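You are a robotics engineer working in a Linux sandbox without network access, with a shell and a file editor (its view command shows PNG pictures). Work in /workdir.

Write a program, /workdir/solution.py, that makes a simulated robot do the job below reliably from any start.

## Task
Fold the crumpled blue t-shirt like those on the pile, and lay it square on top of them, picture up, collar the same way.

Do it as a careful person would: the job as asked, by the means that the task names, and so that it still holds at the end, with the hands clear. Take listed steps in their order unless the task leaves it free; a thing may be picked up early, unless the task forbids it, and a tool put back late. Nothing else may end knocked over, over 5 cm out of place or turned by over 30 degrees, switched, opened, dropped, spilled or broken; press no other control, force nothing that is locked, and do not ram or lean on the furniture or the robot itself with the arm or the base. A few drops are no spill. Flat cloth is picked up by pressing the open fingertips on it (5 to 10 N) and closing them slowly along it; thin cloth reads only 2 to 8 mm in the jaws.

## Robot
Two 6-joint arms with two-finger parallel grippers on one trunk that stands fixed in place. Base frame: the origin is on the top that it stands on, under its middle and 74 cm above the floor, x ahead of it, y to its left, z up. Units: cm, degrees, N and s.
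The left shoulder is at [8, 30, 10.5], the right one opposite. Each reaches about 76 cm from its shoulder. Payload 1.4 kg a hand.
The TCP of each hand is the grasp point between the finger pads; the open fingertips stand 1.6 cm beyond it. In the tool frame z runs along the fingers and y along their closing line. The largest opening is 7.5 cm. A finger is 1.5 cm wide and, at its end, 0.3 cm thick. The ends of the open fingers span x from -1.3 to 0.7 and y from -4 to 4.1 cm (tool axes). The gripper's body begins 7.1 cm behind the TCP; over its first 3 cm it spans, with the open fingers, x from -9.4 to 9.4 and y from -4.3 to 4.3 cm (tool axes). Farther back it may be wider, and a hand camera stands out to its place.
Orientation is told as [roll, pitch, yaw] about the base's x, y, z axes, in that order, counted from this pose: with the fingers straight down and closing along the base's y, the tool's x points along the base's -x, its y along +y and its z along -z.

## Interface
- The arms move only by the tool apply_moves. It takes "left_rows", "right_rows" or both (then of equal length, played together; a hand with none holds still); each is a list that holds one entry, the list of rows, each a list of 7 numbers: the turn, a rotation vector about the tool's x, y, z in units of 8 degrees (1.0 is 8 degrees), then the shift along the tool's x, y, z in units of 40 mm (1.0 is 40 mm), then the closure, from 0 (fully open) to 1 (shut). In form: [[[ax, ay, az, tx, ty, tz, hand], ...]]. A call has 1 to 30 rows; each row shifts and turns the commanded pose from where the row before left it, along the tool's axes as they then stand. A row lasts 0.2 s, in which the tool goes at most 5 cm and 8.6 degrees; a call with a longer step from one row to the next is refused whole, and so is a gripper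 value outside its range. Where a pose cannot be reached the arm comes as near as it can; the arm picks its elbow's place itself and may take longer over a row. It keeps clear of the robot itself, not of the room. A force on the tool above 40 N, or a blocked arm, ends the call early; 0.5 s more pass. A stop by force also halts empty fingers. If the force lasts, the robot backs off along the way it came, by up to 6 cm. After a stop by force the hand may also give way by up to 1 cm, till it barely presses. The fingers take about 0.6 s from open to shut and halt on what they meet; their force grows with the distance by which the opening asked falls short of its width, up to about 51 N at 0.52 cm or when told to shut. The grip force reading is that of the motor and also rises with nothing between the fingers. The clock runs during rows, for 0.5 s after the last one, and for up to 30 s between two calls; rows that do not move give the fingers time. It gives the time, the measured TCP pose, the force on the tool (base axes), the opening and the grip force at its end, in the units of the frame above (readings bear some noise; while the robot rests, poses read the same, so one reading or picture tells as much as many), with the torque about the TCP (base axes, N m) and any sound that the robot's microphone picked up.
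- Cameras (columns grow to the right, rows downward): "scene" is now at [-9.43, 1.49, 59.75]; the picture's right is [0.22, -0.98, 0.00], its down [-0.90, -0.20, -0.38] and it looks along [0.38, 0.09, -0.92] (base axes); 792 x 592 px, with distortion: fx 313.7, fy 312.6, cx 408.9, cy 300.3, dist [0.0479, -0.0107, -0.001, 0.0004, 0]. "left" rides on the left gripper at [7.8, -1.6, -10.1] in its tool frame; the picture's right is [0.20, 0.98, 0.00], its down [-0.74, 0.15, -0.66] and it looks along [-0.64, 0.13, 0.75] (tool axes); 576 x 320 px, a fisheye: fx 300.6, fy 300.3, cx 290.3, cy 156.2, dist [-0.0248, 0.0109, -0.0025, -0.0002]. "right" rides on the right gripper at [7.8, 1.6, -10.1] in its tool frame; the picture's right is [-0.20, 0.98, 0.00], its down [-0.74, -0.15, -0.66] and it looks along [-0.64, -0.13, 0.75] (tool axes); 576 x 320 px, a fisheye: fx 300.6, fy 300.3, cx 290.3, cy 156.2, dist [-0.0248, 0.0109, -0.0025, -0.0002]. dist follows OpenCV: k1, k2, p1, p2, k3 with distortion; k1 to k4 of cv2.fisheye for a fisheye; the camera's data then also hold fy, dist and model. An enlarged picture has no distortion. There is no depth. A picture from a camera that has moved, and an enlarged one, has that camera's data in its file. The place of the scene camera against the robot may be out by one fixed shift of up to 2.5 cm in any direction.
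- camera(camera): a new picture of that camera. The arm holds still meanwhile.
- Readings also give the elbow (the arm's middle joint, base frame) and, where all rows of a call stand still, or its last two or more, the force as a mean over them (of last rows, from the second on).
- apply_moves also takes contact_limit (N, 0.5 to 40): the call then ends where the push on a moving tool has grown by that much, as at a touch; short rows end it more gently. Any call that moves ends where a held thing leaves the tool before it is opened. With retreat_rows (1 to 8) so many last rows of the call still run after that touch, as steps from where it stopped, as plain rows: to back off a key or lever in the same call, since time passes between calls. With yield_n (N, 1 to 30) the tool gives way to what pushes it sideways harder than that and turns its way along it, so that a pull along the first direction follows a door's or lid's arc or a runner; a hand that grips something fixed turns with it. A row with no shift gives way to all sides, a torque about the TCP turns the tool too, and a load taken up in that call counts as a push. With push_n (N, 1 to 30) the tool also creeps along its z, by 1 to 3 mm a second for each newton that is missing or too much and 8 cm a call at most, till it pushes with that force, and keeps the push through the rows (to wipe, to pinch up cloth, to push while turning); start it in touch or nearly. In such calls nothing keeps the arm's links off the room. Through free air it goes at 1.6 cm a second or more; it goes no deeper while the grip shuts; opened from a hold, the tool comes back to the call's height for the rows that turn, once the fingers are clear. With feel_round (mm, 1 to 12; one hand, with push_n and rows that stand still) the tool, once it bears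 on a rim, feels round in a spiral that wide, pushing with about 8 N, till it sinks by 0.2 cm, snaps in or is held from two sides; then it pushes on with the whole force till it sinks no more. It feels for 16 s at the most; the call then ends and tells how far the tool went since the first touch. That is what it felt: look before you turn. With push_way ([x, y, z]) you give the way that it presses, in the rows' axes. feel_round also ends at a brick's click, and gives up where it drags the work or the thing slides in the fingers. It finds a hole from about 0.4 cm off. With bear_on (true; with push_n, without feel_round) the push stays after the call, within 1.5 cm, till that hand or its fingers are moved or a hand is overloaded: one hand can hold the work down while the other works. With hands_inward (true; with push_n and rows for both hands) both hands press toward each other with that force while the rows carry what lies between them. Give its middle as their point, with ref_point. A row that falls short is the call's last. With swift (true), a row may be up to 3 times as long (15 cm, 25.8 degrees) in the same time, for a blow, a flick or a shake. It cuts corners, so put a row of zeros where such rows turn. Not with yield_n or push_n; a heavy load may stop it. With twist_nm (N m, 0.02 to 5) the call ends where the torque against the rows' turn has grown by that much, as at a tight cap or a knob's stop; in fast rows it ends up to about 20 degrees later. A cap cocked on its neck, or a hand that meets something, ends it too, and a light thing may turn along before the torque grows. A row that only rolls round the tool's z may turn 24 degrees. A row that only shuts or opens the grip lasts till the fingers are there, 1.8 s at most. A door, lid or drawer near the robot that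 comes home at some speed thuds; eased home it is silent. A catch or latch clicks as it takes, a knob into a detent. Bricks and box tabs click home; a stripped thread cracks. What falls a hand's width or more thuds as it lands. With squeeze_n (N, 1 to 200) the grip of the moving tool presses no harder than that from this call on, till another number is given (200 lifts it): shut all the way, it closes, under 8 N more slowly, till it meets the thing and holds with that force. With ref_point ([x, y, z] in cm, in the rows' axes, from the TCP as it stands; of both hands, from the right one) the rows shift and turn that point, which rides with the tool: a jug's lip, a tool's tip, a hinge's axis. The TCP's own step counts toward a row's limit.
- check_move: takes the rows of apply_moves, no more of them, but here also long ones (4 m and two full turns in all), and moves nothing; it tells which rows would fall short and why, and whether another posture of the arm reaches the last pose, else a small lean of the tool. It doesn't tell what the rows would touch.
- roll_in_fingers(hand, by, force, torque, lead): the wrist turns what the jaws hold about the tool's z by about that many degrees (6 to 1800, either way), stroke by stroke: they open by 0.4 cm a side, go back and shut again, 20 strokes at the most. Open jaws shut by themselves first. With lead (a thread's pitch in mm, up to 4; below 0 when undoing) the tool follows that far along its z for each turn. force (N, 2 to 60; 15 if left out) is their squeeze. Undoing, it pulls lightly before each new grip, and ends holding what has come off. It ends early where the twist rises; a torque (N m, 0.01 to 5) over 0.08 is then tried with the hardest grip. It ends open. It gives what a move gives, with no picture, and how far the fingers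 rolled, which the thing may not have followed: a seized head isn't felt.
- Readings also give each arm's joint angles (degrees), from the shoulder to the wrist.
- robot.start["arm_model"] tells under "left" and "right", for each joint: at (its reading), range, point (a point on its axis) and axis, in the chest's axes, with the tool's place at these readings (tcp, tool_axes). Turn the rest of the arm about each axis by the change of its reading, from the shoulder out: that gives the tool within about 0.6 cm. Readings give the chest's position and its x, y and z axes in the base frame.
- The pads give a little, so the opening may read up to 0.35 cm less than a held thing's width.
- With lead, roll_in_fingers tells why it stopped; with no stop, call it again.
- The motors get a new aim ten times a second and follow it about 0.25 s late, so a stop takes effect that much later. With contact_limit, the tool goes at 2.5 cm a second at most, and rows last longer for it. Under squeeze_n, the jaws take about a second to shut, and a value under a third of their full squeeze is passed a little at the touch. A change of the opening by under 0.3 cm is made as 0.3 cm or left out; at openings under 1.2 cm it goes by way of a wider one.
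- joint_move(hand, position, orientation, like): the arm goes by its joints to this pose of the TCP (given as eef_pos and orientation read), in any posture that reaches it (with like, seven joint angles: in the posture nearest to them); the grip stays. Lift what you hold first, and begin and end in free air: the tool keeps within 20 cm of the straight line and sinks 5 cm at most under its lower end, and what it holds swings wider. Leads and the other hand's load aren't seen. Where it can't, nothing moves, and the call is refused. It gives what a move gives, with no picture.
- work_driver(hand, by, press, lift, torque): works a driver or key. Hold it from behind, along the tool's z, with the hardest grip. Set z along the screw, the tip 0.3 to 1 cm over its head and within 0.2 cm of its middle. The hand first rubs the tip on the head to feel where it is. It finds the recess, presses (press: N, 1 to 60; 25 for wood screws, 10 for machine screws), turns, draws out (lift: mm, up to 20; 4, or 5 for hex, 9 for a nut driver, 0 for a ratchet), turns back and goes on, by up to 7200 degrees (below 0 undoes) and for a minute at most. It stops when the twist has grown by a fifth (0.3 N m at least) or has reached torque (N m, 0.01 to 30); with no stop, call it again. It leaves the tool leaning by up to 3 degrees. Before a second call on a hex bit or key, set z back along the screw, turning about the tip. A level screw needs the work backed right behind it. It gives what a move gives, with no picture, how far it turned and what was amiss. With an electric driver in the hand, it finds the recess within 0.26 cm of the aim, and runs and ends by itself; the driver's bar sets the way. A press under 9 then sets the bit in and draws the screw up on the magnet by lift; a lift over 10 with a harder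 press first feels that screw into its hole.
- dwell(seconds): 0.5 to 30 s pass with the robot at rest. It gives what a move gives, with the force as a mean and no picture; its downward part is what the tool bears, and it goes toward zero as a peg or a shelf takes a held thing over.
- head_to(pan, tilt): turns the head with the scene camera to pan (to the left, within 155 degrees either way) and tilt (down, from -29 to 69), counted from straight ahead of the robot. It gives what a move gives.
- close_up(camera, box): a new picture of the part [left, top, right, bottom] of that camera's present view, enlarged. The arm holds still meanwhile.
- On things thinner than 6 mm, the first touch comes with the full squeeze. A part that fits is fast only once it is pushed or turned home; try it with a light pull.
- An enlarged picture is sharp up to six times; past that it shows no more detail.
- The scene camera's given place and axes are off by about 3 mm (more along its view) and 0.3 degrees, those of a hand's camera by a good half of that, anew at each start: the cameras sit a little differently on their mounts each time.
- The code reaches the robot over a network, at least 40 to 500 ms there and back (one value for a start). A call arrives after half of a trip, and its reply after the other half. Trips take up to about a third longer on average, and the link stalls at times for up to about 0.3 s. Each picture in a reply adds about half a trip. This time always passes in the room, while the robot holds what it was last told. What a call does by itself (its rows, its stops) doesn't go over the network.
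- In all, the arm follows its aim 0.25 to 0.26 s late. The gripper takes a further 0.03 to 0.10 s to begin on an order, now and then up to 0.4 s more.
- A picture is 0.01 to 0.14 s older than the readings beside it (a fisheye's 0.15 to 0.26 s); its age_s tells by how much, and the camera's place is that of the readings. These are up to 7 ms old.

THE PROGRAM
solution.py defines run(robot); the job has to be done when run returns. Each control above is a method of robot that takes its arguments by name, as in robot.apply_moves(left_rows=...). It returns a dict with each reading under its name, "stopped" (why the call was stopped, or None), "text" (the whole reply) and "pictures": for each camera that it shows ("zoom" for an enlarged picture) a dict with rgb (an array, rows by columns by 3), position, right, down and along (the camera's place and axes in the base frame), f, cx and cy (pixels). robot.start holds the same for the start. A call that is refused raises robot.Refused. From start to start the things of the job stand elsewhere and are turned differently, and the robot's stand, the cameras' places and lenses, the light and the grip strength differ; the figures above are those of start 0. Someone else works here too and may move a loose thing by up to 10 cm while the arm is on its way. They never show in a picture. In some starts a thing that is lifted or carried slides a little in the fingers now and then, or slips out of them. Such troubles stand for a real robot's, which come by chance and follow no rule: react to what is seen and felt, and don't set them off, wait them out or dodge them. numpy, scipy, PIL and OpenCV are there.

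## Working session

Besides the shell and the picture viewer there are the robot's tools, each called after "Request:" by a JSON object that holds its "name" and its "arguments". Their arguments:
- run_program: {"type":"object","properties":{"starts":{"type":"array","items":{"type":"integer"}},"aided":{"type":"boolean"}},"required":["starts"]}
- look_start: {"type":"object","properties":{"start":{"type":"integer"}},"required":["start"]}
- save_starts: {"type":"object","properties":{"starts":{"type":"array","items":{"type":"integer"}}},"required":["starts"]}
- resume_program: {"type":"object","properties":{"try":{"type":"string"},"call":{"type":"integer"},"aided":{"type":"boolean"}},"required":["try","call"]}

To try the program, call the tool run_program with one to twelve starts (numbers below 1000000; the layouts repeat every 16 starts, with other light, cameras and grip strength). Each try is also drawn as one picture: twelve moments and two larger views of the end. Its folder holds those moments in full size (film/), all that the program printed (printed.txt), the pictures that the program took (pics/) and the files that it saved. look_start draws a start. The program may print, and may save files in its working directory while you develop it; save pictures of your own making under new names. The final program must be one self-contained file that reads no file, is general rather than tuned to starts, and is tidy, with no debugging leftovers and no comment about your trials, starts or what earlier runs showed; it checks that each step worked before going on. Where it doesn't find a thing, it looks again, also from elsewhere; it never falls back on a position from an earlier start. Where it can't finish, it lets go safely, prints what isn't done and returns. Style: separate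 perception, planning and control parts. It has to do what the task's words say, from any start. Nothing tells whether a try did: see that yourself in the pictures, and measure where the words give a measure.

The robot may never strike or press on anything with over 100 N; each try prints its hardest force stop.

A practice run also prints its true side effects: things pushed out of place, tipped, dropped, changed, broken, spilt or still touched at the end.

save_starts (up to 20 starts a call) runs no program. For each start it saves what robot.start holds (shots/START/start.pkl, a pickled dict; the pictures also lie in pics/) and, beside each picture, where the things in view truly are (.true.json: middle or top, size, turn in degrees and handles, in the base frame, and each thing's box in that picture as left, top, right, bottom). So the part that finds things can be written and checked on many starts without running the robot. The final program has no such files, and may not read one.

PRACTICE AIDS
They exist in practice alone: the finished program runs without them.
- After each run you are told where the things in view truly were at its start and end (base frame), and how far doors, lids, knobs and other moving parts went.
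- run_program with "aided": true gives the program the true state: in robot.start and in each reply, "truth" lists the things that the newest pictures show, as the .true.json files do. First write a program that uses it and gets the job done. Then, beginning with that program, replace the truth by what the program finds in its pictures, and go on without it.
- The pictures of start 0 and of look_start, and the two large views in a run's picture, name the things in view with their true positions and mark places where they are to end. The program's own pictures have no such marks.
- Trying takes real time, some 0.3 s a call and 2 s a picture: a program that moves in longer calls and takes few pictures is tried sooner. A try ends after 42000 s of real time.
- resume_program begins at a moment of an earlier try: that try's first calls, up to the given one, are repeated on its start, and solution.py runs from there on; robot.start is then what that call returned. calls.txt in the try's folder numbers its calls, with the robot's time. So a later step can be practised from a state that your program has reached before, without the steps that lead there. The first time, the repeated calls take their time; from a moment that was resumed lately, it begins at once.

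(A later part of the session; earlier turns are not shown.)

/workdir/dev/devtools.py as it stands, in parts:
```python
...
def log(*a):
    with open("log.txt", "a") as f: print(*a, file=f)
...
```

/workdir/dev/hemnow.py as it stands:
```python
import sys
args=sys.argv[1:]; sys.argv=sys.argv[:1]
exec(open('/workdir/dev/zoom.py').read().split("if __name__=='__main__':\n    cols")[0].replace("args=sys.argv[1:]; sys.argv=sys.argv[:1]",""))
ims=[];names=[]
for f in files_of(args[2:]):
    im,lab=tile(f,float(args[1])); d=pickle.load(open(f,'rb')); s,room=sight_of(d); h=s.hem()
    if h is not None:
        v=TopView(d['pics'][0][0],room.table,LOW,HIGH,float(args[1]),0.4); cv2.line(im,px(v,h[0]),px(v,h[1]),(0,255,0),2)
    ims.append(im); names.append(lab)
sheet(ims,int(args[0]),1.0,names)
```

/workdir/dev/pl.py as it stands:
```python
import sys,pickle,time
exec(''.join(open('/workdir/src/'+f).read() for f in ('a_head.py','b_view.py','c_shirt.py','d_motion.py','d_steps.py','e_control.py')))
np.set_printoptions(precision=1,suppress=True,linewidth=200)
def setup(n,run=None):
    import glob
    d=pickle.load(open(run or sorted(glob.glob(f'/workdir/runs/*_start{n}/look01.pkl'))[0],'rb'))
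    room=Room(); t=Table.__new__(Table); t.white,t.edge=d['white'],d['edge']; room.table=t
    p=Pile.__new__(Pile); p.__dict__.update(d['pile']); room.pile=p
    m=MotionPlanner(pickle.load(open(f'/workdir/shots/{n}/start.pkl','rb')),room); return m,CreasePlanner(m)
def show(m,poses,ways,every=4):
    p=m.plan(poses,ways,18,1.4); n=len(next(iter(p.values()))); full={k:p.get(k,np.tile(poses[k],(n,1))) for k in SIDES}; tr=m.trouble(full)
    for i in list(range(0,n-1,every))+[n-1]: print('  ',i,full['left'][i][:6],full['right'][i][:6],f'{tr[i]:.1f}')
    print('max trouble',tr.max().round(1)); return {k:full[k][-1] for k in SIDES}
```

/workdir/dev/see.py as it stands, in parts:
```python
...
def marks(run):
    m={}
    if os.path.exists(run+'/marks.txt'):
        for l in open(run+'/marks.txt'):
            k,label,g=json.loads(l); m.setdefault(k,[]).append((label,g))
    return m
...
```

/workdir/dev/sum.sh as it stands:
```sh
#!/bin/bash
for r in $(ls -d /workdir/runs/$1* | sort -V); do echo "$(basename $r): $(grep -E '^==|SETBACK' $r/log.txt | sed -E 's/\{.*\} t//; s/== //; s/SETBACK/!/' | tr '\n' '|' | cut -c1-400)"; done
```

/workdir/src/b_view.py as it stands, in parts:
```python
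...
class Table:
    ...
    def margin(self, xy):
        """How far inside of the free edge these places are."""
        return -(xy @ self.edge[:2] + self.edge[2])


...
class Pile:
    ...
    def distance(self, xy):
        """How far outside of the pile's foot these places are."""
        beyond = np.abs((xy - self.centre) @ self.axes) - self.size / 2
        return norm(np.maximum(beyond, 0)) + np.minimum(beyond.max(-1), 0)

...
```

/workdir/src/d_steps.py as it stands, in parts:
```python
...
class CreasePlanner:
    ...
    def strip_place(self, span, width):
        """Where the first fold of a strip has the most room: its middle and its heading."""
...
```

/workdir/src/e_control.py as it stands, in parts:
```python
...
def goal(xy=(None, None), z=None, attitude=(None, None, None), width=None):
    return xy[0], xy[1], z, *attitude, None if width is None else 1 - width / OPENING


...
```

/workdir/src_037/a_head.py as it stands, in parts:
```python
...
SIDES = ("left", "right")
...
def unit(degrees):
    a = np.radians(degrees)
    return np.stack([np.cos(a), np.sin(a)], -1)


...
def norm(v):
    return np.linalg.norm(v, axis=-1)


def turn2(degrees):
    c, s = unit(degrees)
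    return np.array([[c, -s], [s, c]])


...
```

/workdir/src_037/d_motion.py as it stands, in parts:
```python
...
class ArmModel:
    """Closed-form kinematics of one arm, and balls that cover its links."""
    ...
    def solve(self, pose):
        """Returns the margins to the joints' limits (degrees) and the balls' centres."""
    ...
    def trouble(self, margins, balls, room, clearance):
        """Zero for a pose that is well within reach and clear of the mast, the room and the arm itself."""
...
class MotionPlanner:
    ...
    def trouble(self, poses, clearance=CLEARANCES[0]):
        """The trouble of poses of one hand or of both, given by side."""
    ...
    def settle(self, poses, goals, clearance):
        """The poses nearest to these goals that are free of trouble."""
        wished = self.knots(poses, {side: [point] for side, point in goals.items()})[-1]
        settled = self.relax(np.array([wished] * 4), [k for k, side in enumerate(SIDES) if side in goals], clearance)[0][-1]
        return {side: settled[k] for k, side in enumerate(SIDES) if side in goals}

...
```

View /workdir/pics/t.png

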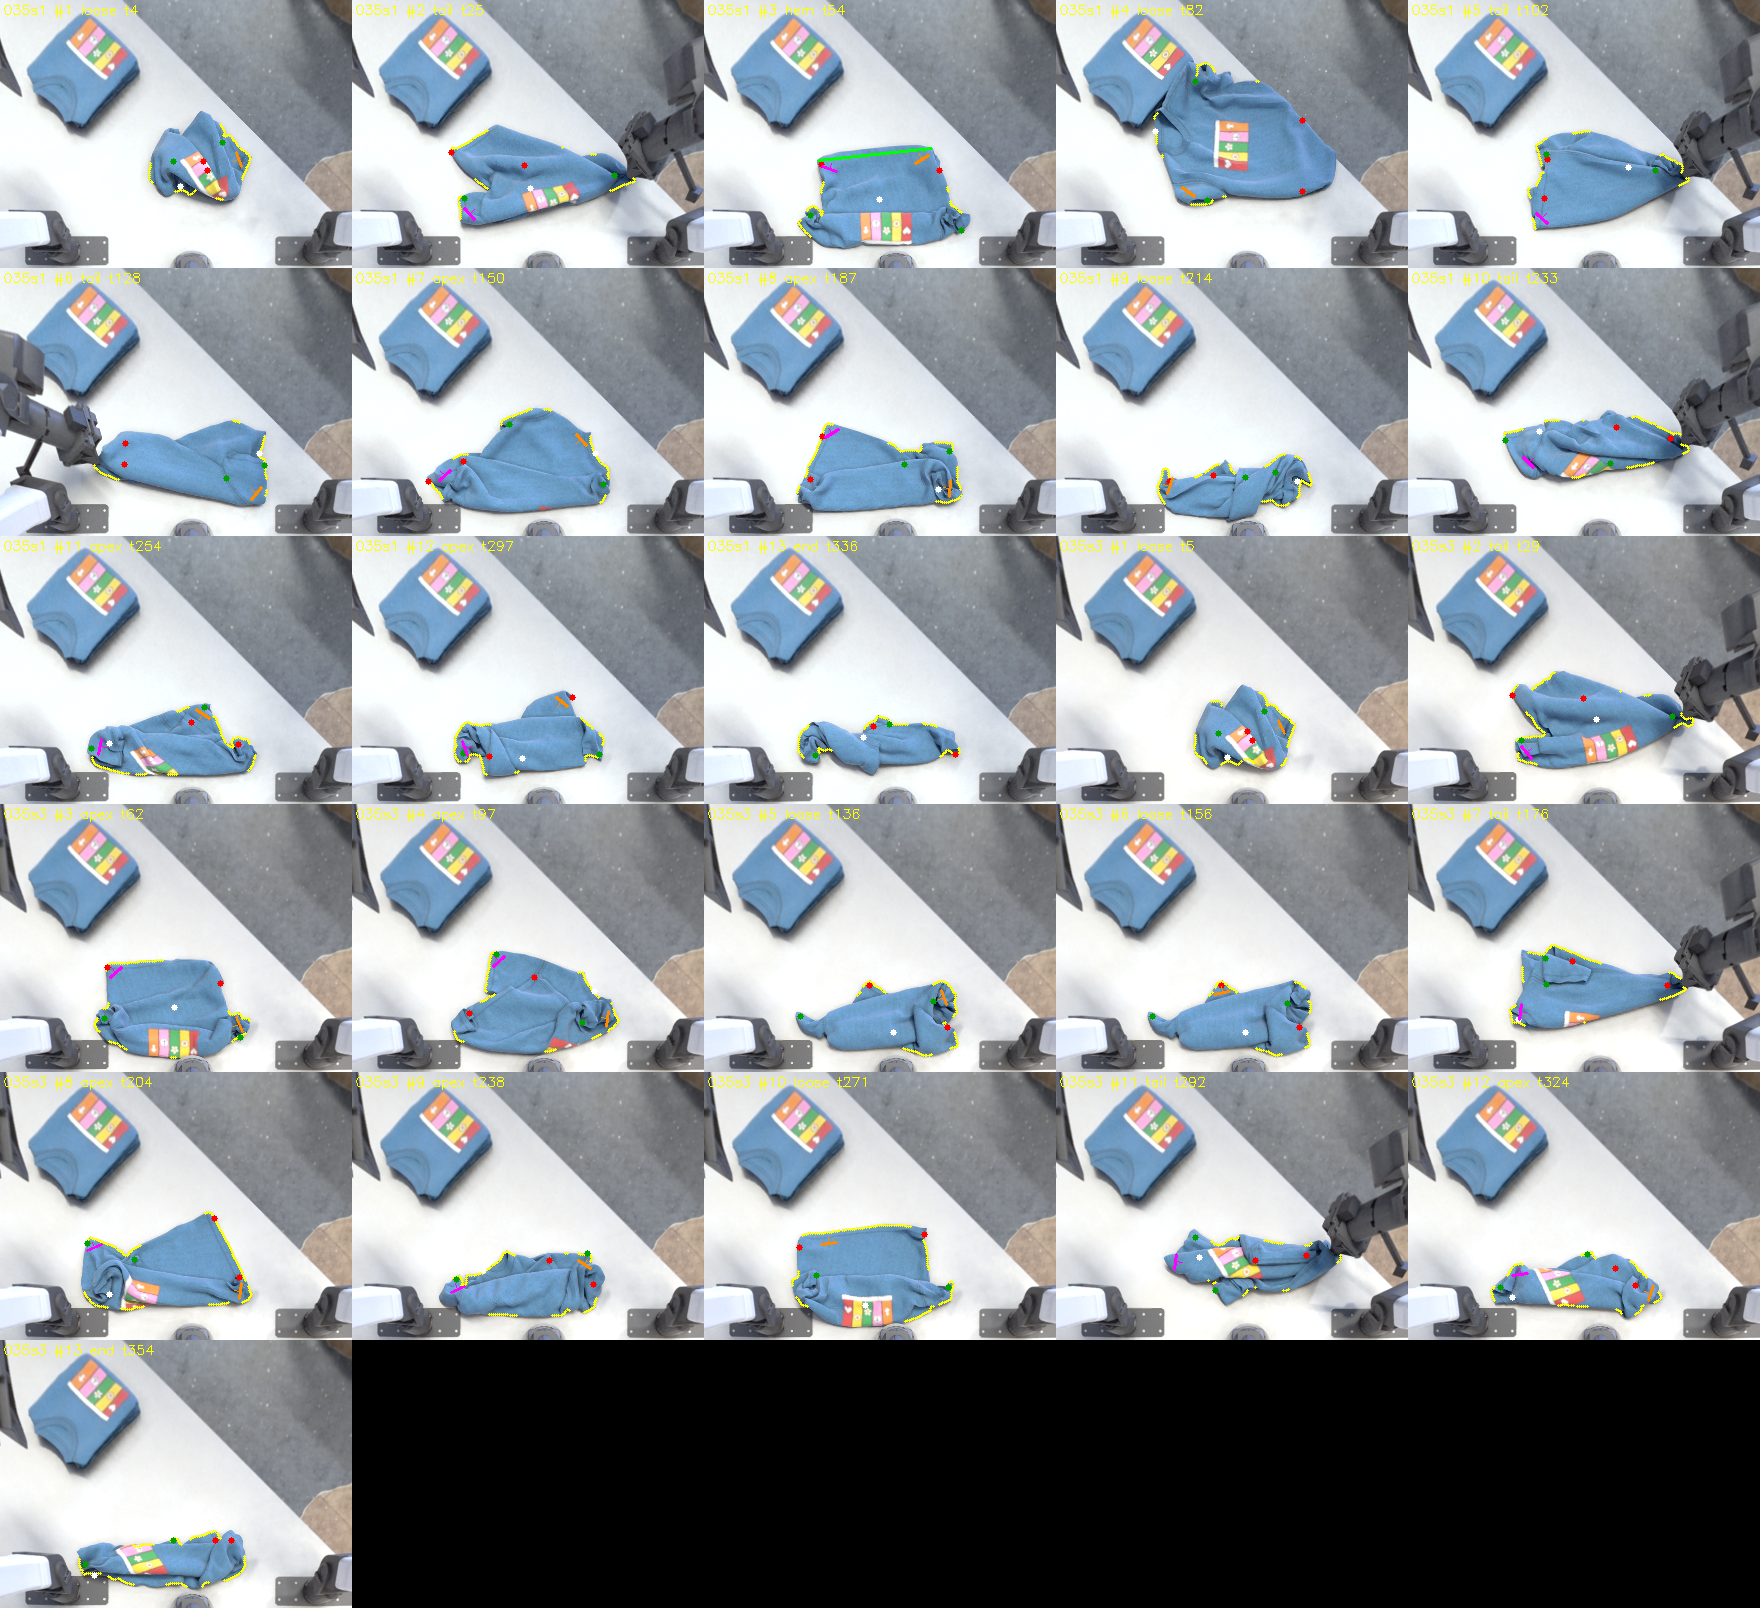

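```bash
cd /workdir; bash dev/sum.sh 030 | cut -c1-200; python3 dev/zoom.py 4 9 4 -24 40 28 '035_*:3'
```

```text
030_start0: 1 loose  4.7|2 tail  27.2|3 apex  52.9|4 apex  84.8|
030_start1: 1 loose  4.0|2 tail  24.0|3 apex  48.0|4 apex  86.4|5 hem  121.6|6 sides  151.1|7 strip  174.7|8 done  207.1|
030_start2: 1 loose  4.4|2 tail  25.2|3 apex  51.8|! stopped in row 3 (left hand): the arm was blocked (arm near the other arm); the commanded pose is now the measured one|4 loose  75.1|5 tail  93.0|6
030_start3: 1 loose  5.4|2 tail  29.2|3 hem  56.2|4 sides  93.2|5 strip  119.3|6 done  151.0|
030_start4: 1 loose  3.9|2 tail  24.3|3 hem  50.4|4 sides  79.9|5 strip  107.9|6 done  135.0|
030_start5: 1 loose  4.0|2 tail  24.3|3 apex  46.7|4 apex  80.0|5 apex  108.1|6 apex  141.8|7 apex  176.9|8 end  205.6|
030_start8: 1 loose  5.0|2 tail  29.9|3 apex  62.1|4 apex  97.9|5 apex  134.6|6 apex  175.8|7 end  218.1|
030_start9: 1 loose  4.2|2 tail  26.1|3 apex  50.2|4 hem  82.2|5 sides  113.0|6 strip  136.5|7 done  169.4|
030_start10: 1 loose  4.2|2 tail  24.4|3 apex  48.9|4 apex  76.3|5 hem  113.7|6 sides  142.1|7 strip  165.1|! stopped in row 21 (right hand): the arm was blocked (hand on the other arm); the commanded
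030_start11: 1 loose  5.6|2 tail  33.0|3 apex  63.9|4 hem  102.8|5 sides  137.7|6 strip  166.6|7 done  207.1|
030_start12: 1 loose  4.4|! the fingers caught too many layers|2 loose  24.6|3 tail  43.3|4 hem  66.3|5 sides  97.0|6 strip  121.0|7 done  154.6|
030_start14: 1 loose  4.5|2 tail  24.5|3 apex  52.0|4 hem  83.7|5 sides  112.5|6 strip  136.9|7 done  170.4|
```

View /workdir/pics/t.png

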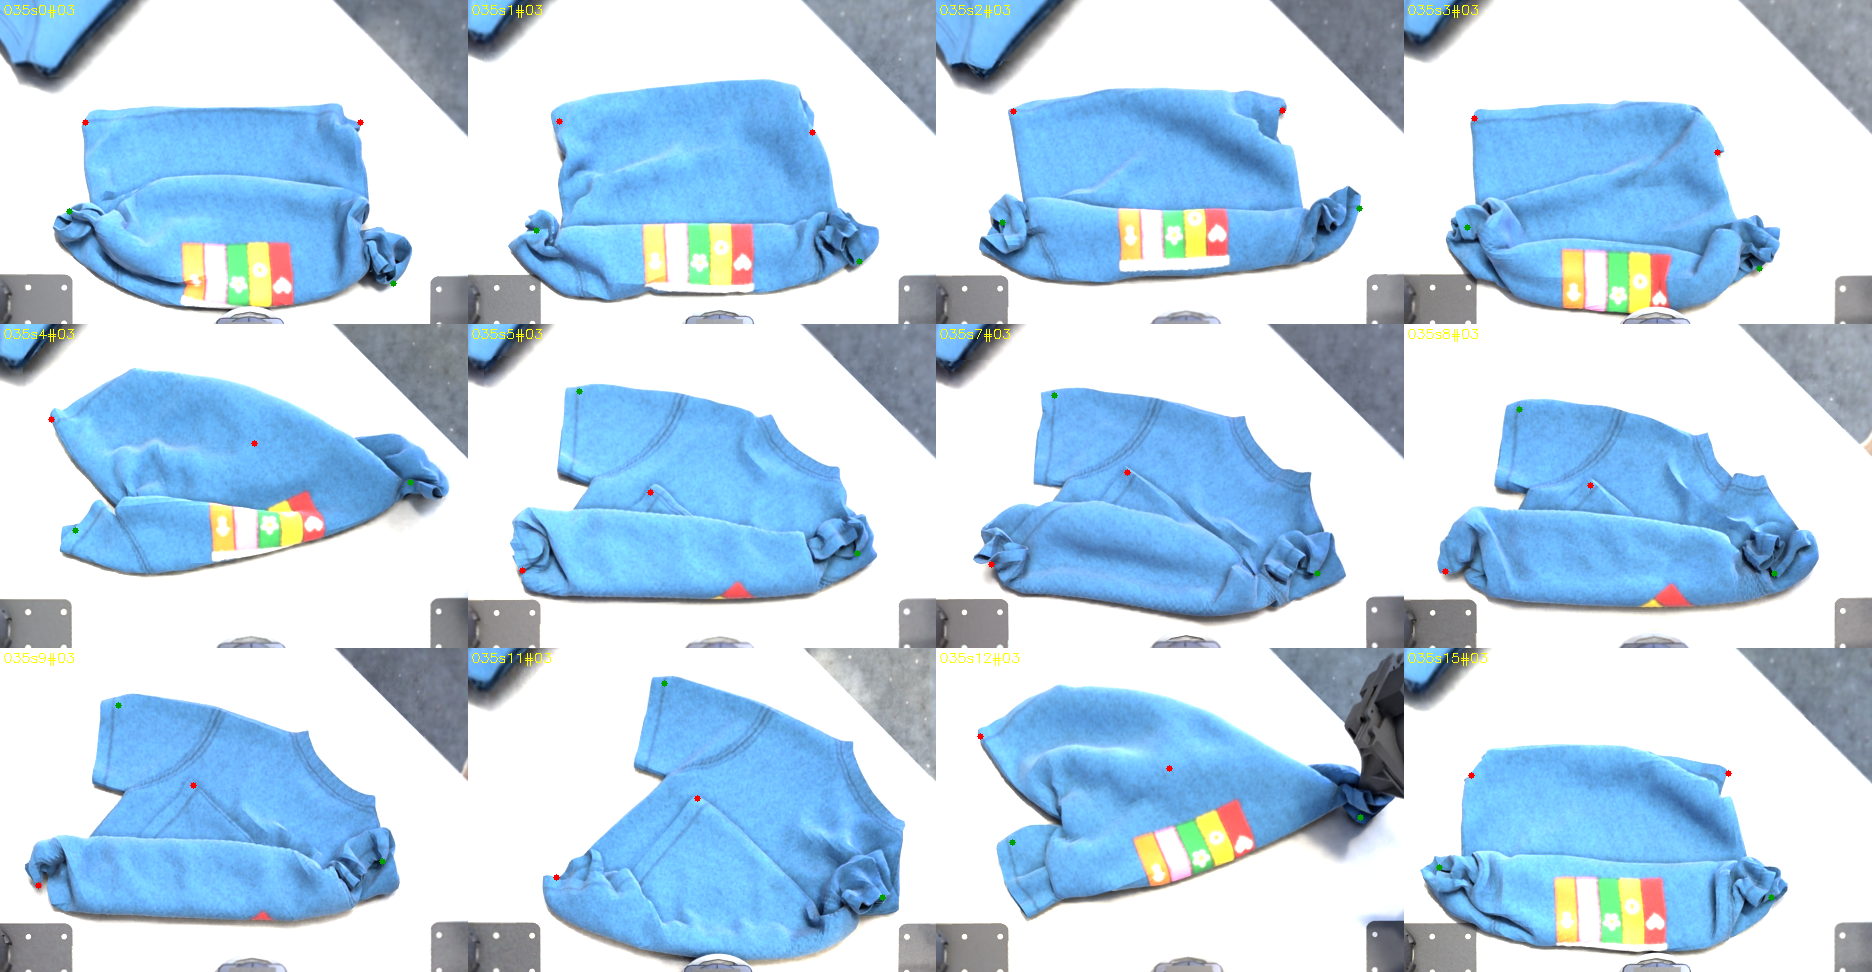

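```bash
cd /workdir; python3 dev/zoom.py 5 7 4 -24 40 28 035_start{5,7,8,9,11,12}:4 035_start15:4,5 035_start4:5,6 030_start1:3,4,5 030_start{3,4}:3 030_start{9,11,12,14}:4 030_start10:3,4,5 030_start0:3,4 030_start2:3; cp pics/t.png pics/a.png; python3 dev/hemnow.py 5 4.2 035_start4 035_start12; cp pics/t.png pics/b.png
```

```text
(no output)
```

View /workdir/pics/a.png

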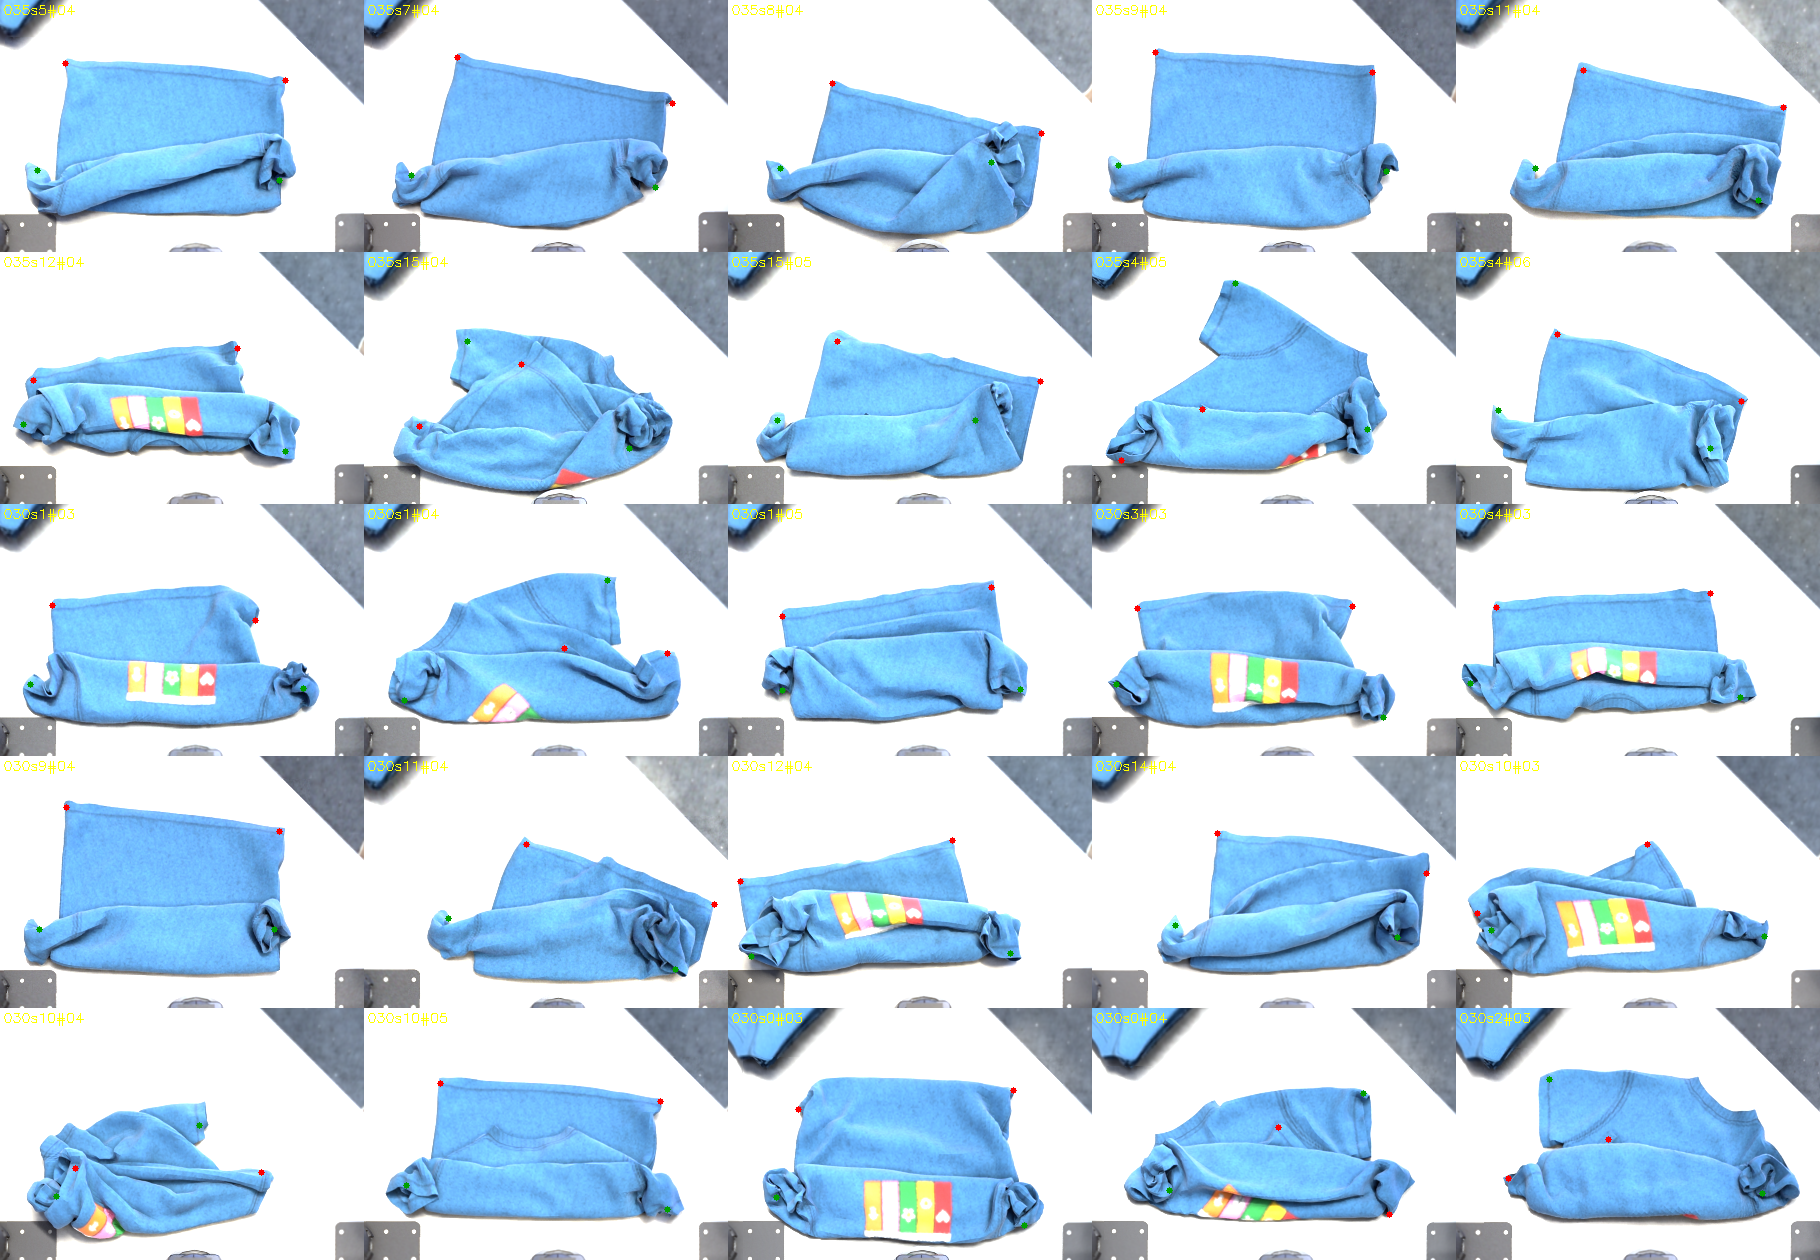

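View /workdir/pics/b.png

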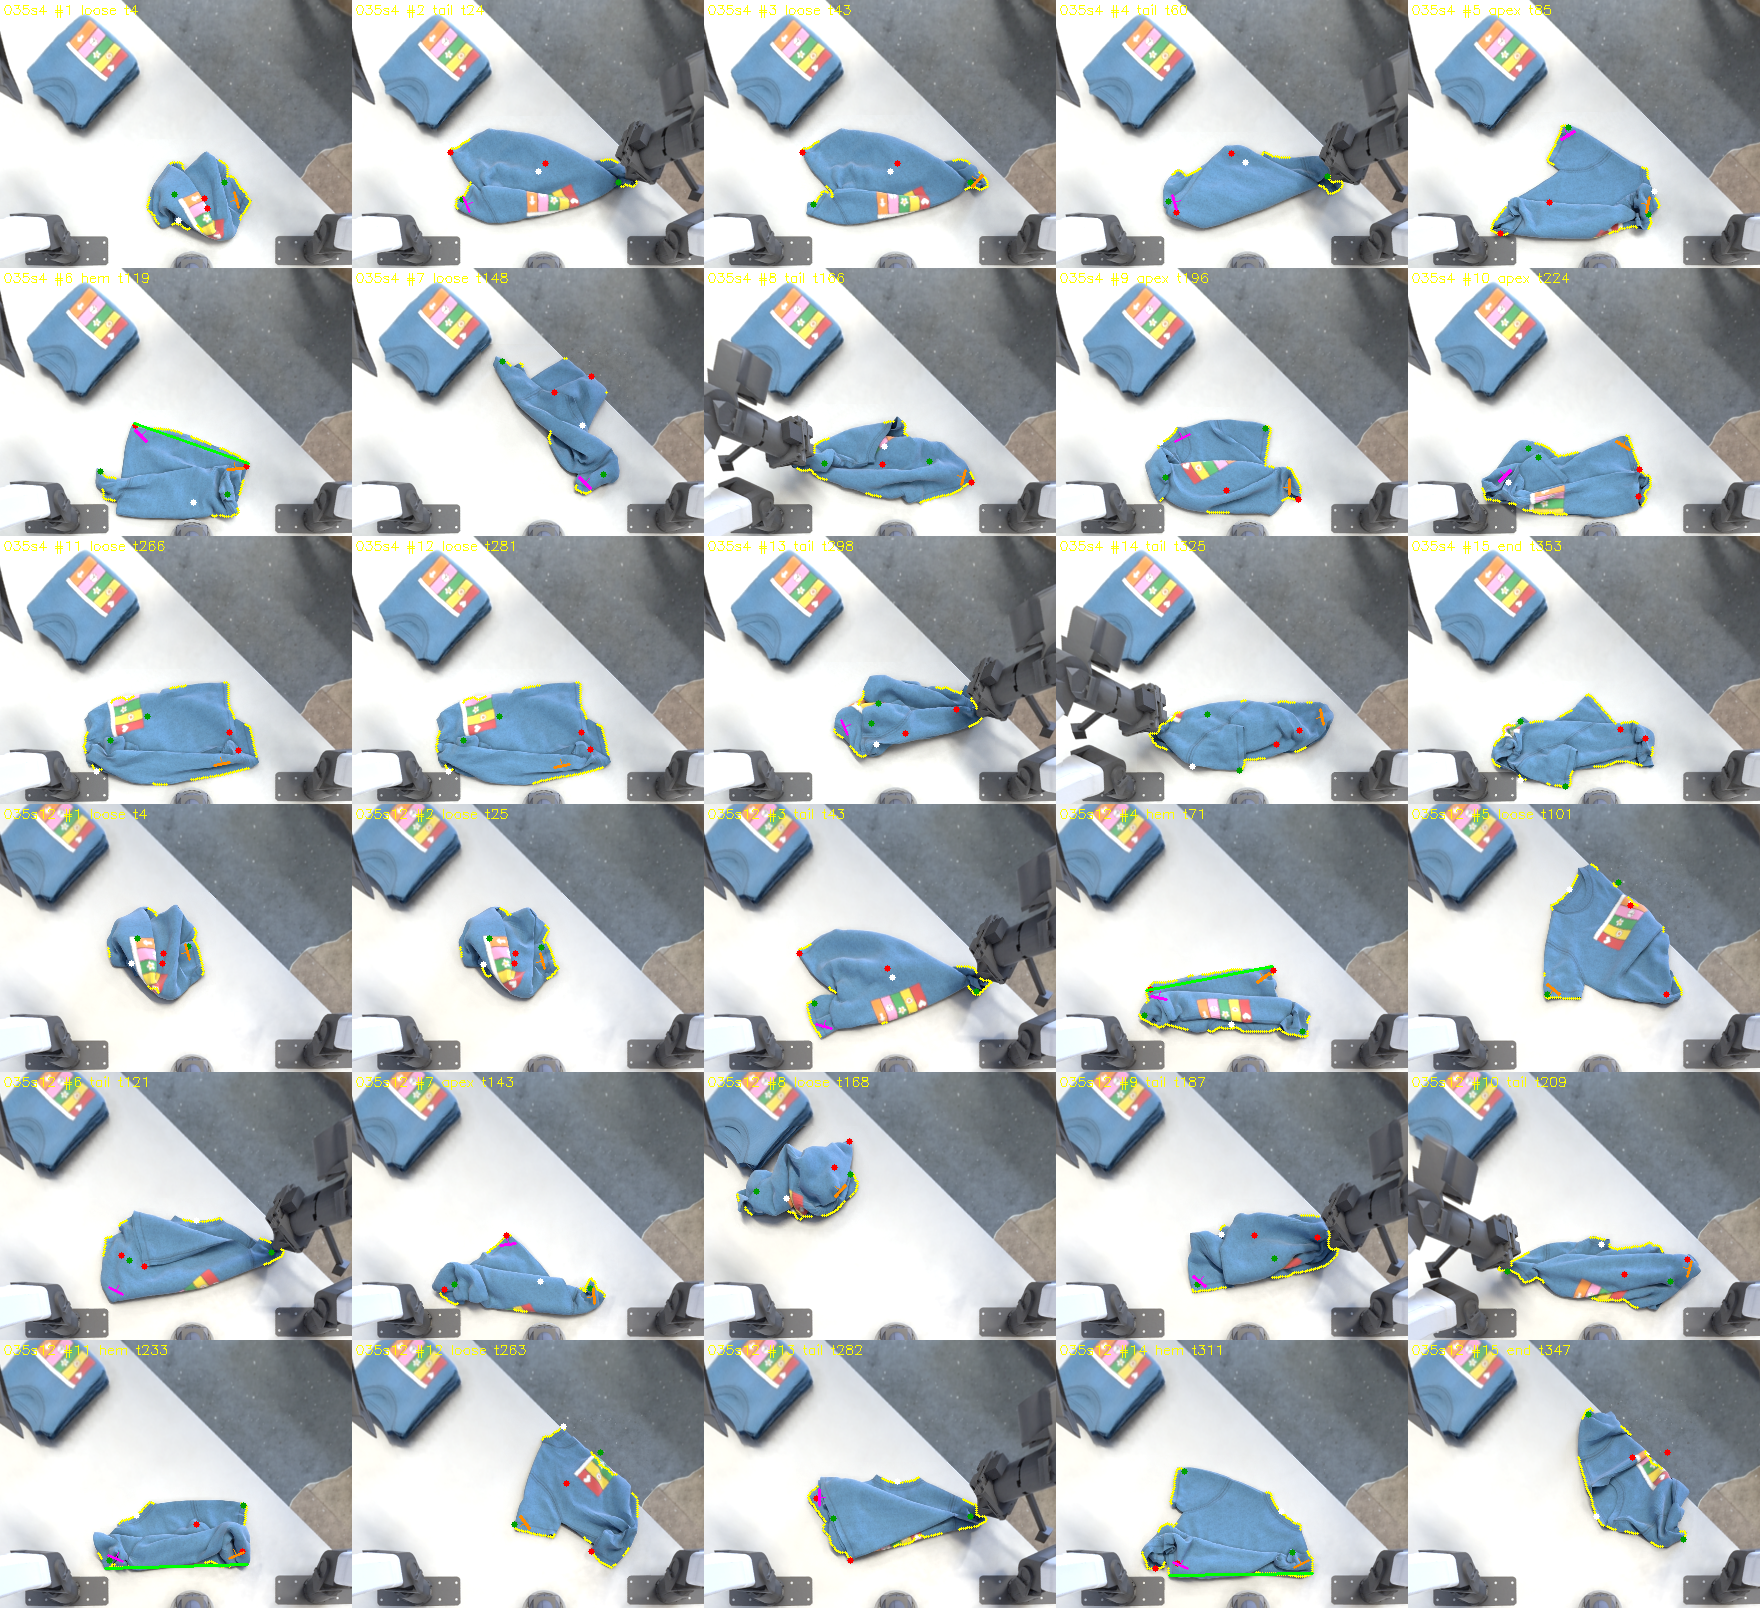

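```bash
cd /workdir; cat > dev/widths.py <<'E'
import re,glob,sys,numpy as np,ast
for pat in sys.argv[2:]:
  for r in sorted(glob.glob('/workdir/runs/'+pat),key=lambda r:[int(x) for x in re.findall(r'\d+',r)]):
    L=open(r+'/log.txt').read().split('\n'); out=[]
    for i,l in enumerate(L):
        m=re.match(r'== (\d+) (\w+) (.*) t',l)
        if not m or m[2] not in sys.argv[1].split(','): continue
        sides=re.findall(r"'(left|right)'",m[3]); last=None
        for j in range(i+1,len(L)):
            if L[j].startswith('[pinch') or 'clamp]' in L[j][:20]: last=j
            elif L[j].startswith(('==','SETB')) or (L[j].startswith('[') and last and 'press_and' not in L[j][:30]): break
        if not last: continue
        s=f'#{m[1]}{m[2]}'
        k=re.match(r'\s+H(\[.*\]) S(\[.*\]) N(\[.*?\])',L[last+1])
        for side in sides:
            q=re.search(r'\| %s \[([^\]]*)\].*? w([\d.]+)'%side[0],L[last]); p=np.array(q[1].split(),float)
            if k:
                pts=np.array(ast.literal_eval(k[1])+ast.literal_eval(k[2])+[ast.literal_eval(k[3])]); d=np.linalg.norm(pts[:,:2]-p[:2],axis=1)
                s+=f" {side[0]}{q[2]}("+','.join(f"{'H0 H1 S0 S1 N'.split()[a]}:{d[a]:.0f}" for a in np.argsort(d) if d[a]<7.5)+')'
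            else: s+=f" {side[0]}{q[2]}"
        out.append(s)
    print(r.split('/')[-1].replace('_start','s'),' | '.join(out))
E
python3 dev/widths.py hem '035*' '030*'; echo; python3 dev/widths.py loose,tail,apex '035*'
```

```text
035s0 #3hem r0.29(H0:3) l0.35(H1:2)
035s1 #3hem r0.2(H0:5) l0.36(H1:1)
035s2 #3hem r0.43(H0:1) l0.26(H1:1)
035s3 
035s4 #6hem r0.18(H0:4,S1:6) l0.3(H1:2)
035s5 #4hem r0.17(H0:2) l0.4(H1:2)
035s7 #4hem r0.24(H0:2) l0.43(H1:2)
035s8 #4hem r0.19(H0:2,S1:4) l0.27(H1:2)
035s9 #4hem r0.23(H0:1) l0.42(H1:2)
035s11 #4hem r0.18(H0:2) l0.31(H1:1)
035s12 #4hem r0.22(H0:2) l0.41(H1:4,S0:6) | #11hem r0.41(H0:1) l0.69(S0:2) | #14hem r0.41(S1:3) l0.43(H0:0,H1:6)
035s15 #5hem r0.16(H0:2,S1:7) l0.23(H1:2) | #13hem r0.18(H0:1) l0.55(H1:2)
030s0 
030s1 #5hem r0.2(H0:1) l0.32(H1:2)
030s2 
030s3 #3hem r0.22(H0:1) l0.32(H1:2)
030s4 #3hem r0.2(H0:2) l0.44(H1:2)
030s5 
030s8 
030s9 #4hem r0.42(H0:1) l0.29(H1:1)
030s10 #5hem r0.44(H0:2) l0.41(H1:2)
030s11 #4hem r0.18(H0:2) l0.31(H1:2)
030s12 #4hem r0.2(H0:2) l0.34(H1:2)
030s14 #4hem r0.57(H0:2) l0.3(H1:2)

035s0 #1loose r0.26(S1:4,H0:7,H1:7) | #2tail l0.32(S0:3)
035s1 #1loose r0.28(S1:6) | #2tail l0.16(S0:2) | #4loose r0.32(S1:4) | #5tail l0.28(H1:5) | #6tail r0.16(S1:6) | #7apex l0.32(H1:3,H0:5) r0.28(N:3) | #8apex r0.64(N:2) l0.2(H0:1) | #9loose r0.24(H0:2) | #10tail l0.32(S0:7) | #11apex l0.8(S0:2,N:3) r0.32(S1:2,H1:4) | #12apex l0.6(S0:1,H1:7) r0.56(H0:3)
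035s2 #1loose r0.26(S1:5,H0:7) | #2tail l0.2(S0:5)
035s3 #1loose r0.25(S1:5) | #2tail l0.32(S0:2) | #3apex r0.65(S1:2) l0.18(H1:3) | #4apex r0.61(S1:6,N:7) l0.4(S0:2) | #5loose r0.79(S1:3,H0:7) | #6loose r0.22(H1:2) | #7tail l0.5(N:1) | #8apex r0.5(H1:3) l0.29(S1:2) | #9apex l0.4(S1:2) r0.36(S0:3,H1:4) | #10loose r0.25(H0:6) | #11tail l0.54(N:6) | #12apex r0.72(H0:4) l0.4(S0:5,N:6)
035s4 #1loose r0.28(S1:5,H0:7) | #2tail l1.14(S0:1) | #3loose r0.66(S1:1) | #4tail l0.18(H1:1,S0:2) | #5apex r0.68(S1:2,N:4) l0.3(S0:2) | #7loose l0.56(S1:5) | #8tail r0.2(H1:2) | #9apex r0.54(H1:1) l0.24(N:4) | #10apex l0.3(N:1) r0.2(H0:6) | #11loose r0.72(H0:5) | #12loose r0.32(H0:7) | #13tail l0.18(S1:7) | #14tail r0.18(H0:6)
035s5 #1loose r0.4(S1:5,H0:7) | #2tail l0.5(H1:2,S0:5) | #3apex r0.55(S1:1) l0.3(S0:1) | #8loose r0.75(S0:7) | #9tail l0.5(S0:3,N:3) | #10tail r0.17(S1:3) | #11apex l0.55(N:2,S0:3) r0.45(S1:1,H1:2) | #12apex l0.82(S0:2,H1:7) r0.38(H0:1) | #13loose r0.25(N:4,H1:6) | #14tail l0.5(H0:1) | #15tail r0.42(N:2)
035s7 #1loose r0.24(S1:4,H0:7) | #2tail l0.16(H1:3,S0:5) | #3apex r0.51(S1:0) l0.43(S0:1) | #6loose r0.19(N:6) | #7tail l0.57(H1:1,H0:6) | #8apex r0.27(N:2) l0.19() | #9apex r0.51(N:2) l0.24(H0:6) | #10loose r0.59(H0:4,H1:4) | #11tail l0.14(N:3,S1:4) | #12tail r0.35() | #13loose r0.59(H0:4) | #14tail l0.51(N:6)
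035s8 #1loose r0.24(S1:5,H0:7) | #2tail l0.27(H1:2,S0:3) | #3apex r0.43(S1:2) l0.3(S0:2)
035s9 #1loose r0.27(S1:4) | #2tail l0.36(H1:2,S0:5) | #3apex r0.46(S1:1) l0.46(S0:1)
035s11 #1loose r0.26(S1:4,H0:7) | #2tail l0.16(H1:2) | #3apex r0.39(S1:2) l0.31(S0:1)
035s12 #1loose r0.77(S1:1,H1:6,H0:7) | #2loose r0.43(S1:2,H0:7,H1:7) | #3tail l0.48(S0:6) | #5loose r0.48(S1:2) | #6tail l0.63() | #7apex r0.8(S1:1) l0.27(H0:2) | #8loose r0.32(S1:5,H1:6) | #9tail l0.45(S0:2) | #10tail r0.45(H0:2,S1:6) | #12loose r0.28(S1:3) | #13tail l0.46(H1:1,S0:6)
035s15 #1loose r0.27(S1:5) | #2tail l0.23(S0:5) | #3apex r0.73(S1:1) l0.63(H1:2) | #4apex r0.73(S1:4) l0.29(S0:1) | #10loose r0.68(S0:6,N:6,H0:7) | #11tail l0.3(S0:3,N:7) | #12tail r0.27(S1:1)
```

```bash
cd /workdir; cat > /tmp/sh.py <<'E'
exec(open('/workdir/dev/pl.py').read())
m,c=setup(5); eye=np.array([-9.4,1.5,59.75])
ims=[]
for (x,half,al,ar) in [(14,15.5,(-25,10,0),(25,10,0)),(13,17,(0,0,0),(0,0,0)),(13,17,(20,0,0),(-20,0,0)),(13,17,(-25,-15,0),(25,-15,0)),(13,17,(0,0,-15),(0,0,15)),(13,17,(-10,15,-15),(10,15,15))]:
    goals={'left':goal((x,2+half),2.5,al,0),'right':goal((x,2-half),2.5,ar,0)}
    poses={k:np.array(goals[k],float) for k in SIDES}; t0=m.trouble(poses); poses=m.settle(poses,goals,1.4); print(t0,poses,m.trouble(poses))
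    im=np.full((60*6,90*6,3),255,np.uint8); px=lambda p:(int((45-p[1])*6),int((60-p[0])*6))
    for k in SIDES:
        b=m.models[k].solve(poses[k])[1]
        for p,r in zip(b,ArmModel.RADII):
            f=eye[2]/(eye[2]-p[2]); q=eye[:2]+(p[:2]-eye[:2])*f; cv2.circle(im,px(q),int(r*f*6*1.05),(90,90,90),-1)
        hull=cv2.convexHull(np.array([px(eye[:2]+(p[:2]-eye[:2])*eye[2]/(eye[2]-p[2])) for p in b[:10]])); cv2.fillPoly(im,[hull],(90,90,90))
    cv2.rectangle(im,px((30,18)),px((12,-14)),(255,100,0),2); ims.append(im)
cv2.imwrite('/workdir/pics/t.png',np.vstack([np.hstack(ims[:3]),np.hstack(ims[3:])]))
E
python3 /tmp/sh.py
```

```text
0.0 {'left': array([ 14. ,  17.5,   2.5, -25. ,  10. ,   0. ,   1. ]), 'right': array([ 14. , -13.5,   2.5,  25. ,  10. ,   0. ,   1. ])} 0.0
0.0 {'left': array([13. , 19. ,  2.5,  0. ,  0. ,  0. ,  1. ]), 'right': array([ 13. , -15. ,   2.5,   0. ,   0. ,   0. ,   1. ])} 0.0
1.960939004166381 {'left': array([ 13. ,  19. ,   2.5,  14.1, -10. ,   0.1,   1. ]), 'right': array([ 13. , -15. ,   2.5, -20. ,   0. ,   0. ,   1. ])} 0.000572781125691202
0.0 {'left': array([ 13. ,  19. ,   2.5, -25. , -15. ,   0. ,   1. ]), 'right': array([ 13. , -15. ,   2.5,  25. , -15. ,   0. ,   1. ])} 0.0
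0.06282328872000872 {'left': array([ 13. ,  19. ,   2.5,  -0.8,  -1.1, -15. ,   1. ]), 'right': array([ 13. , -15. ,   2.5,   0. ,   0. ,  15. ,   1. ])} 0.0
3.7029906550428815 {'left': array([ 13. ,  19. ,   2.5, -12.3,  10.9, -15. ,   1. ]), 'right': array([ 13. , -15. ,   2.5,  10. ,  15. ,  15. ,   1. ])} 2.586532720478165e-05
```

View /workdir/pics/t.png

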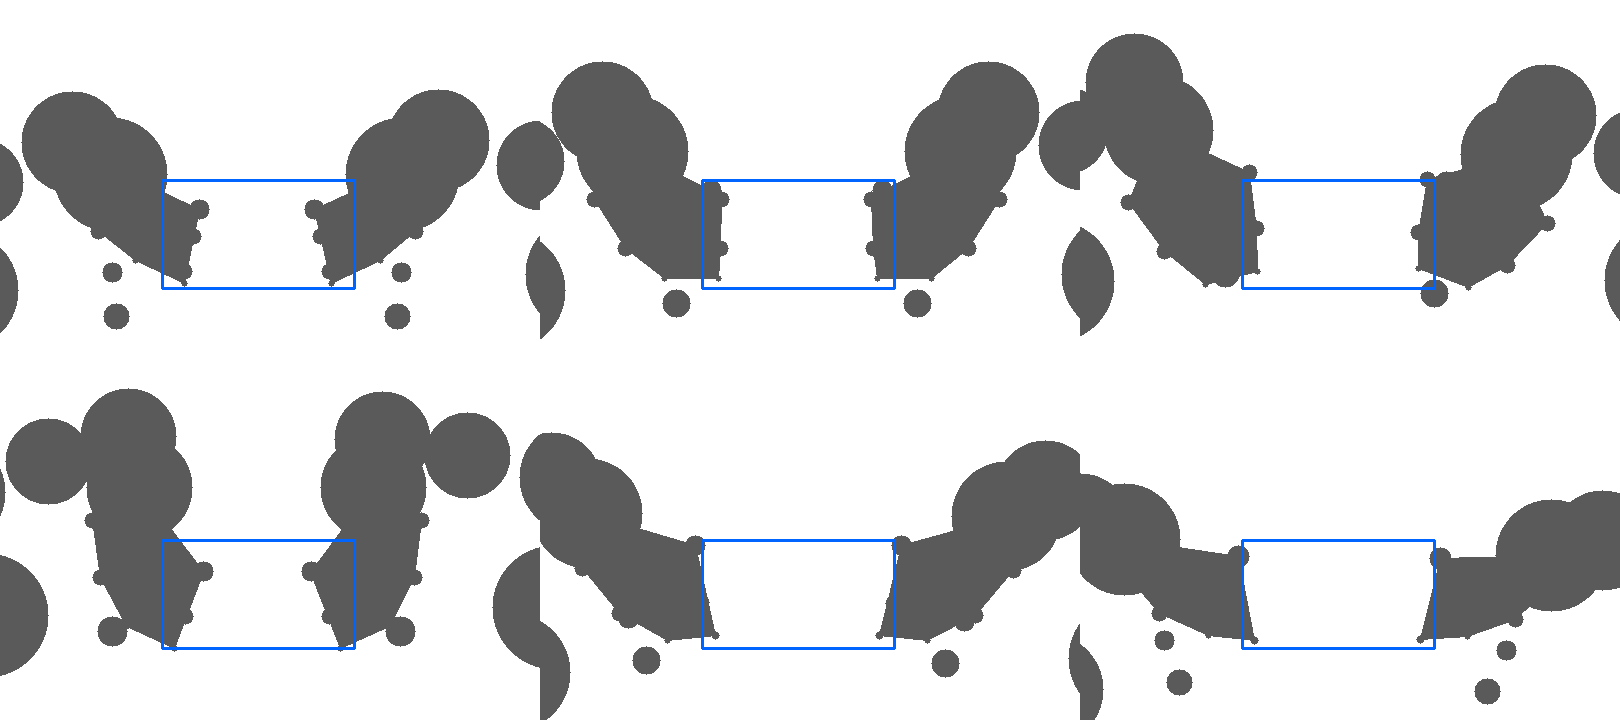

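```bash
cd /workdir; cat > /tmp/sp.py <<'E'
exec(open('/workdir/dev/pl.py').read())
import re,json
exec(re.search(r'^P = dict.*$',open('/workdir/dev/devtools.py').read(),re.M).group(0))
for n in (0,2,5,7,15,11,8,9):
    m,c=setup(n,f'/workdir/runs/035_start{n}/look01.pkl')
    T=[json.loads(l) for l in open(f'/workdir/runs/035_start{n}/marks.txt')]; T=[t for t in T if t[1]=='tuck']
    g={k:np.array(v[:2]) for k,v in T[0][2].items()}; span=norm(g['left']-g['right']); e,up=c.strip_place(span,17.4)
    s=f"{n} span {span:.1f} near {e-span/2*unit(up)} {e+span/2*unit(up)} up {up}"
    if len(T)>1:
        g={k:np.array(v[:2]) for k,v in T[1][2].items()}; A=turn2(up-90)
        s+=f" | far {g['right']} {g['left']} rel {(g['right']-e)@A} {(g['left']-e)@A} margin {m.room.table.margin(g['right']):.1f} pile {m.room.pile.distance(g['left']):.1f}"
    print(s, m.room.pile.centre, m.room.pile.size)
E
python3 /tmp/sp.py; python3 dev/zoom.py 4 6.5 2 -30 56 38 035_start{0,2,5,15}:-9,-8,-7,-6,-5,-4,-3,-2 >/dev/null; python3 dev/zoom.py 4 6.5 2 -30 56 38 035_start0:5 035_start2:5 035_start5:6 035_start15:7 035_start7:5,6 035_start11:6 035_start9:6
```

```text
0 span 37.6 near [ 13.  -17.6] [13. 20.] up 90 | far [ 28.8 -17.6] [27.5 20.3] rel [ 15.8 -18.8] [14.5 19.1] margin 2.2 pile 2.5 [43.  21.4] [18.2 22.6]
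2 span 38.2 near [ 13.  -17.6] [13.  20.6] up 90 | far [ 30.7 -17.2] [28.4 20.4] rel [ 17.7 -18.7] [15.4 18.9] margin 1.4 pile 2.0 [43.  21.6] [18.1 22.6]
5 span 38.1 near [ 15.1 -14.6] [17.1 23.5] up 87 | far [ 31.6 -15.2] [32.9 22.8] rel [ 16.5 -18.8] [15.8 19.3] margin 2.2 pile 1.7 [46.3 25.1] [18.1 22.5]
7 span 38.0 near [ 15.1 -14.6] [17.1 23.3] up 87 [46.2 25.1] [18.2 22.4]
15 span 38.3 near [ 15.6 -14.1] [17.6 24.2] up 87 | far [ 31.1 -14.1] [32.5 24.1] rel [ 15.5 -18.3] [14.8 19.8] margin 3.5 pile 1.4 [46.5 25.1] [18.1 22.5]
11 span 37.9 near [ 16.  -19.1] [16.  18.8] up 90 | far [ 29.8 -19. ] [31.2 18.1] rel [ 13.8 -18.9] [15.2 18.3] margin 4.4 pile 6.4 [46.7 25. ] [18.3 22.6]
8 span 37.9 near [ 16.6 -12.6] [18.6 25.2] up 87 | far [ 32.5 -13.1] [33.5 24. ] rel [ 15.9 -18.6] [14.9 18.5] margin 3.1 pile 10.9 [53.5 32.4] [18.1 22.6]
9 span 38.5 near [ 17.1 -11.6] [19.1 26.9] up 87 | far [ 34.7 -12.4] [35.3 25.9] rel [ 17.6 -19.2] [16.1 19.1] margin 1.8 pile 7.8 [53.8 32.4] [18.7 22.7]
```

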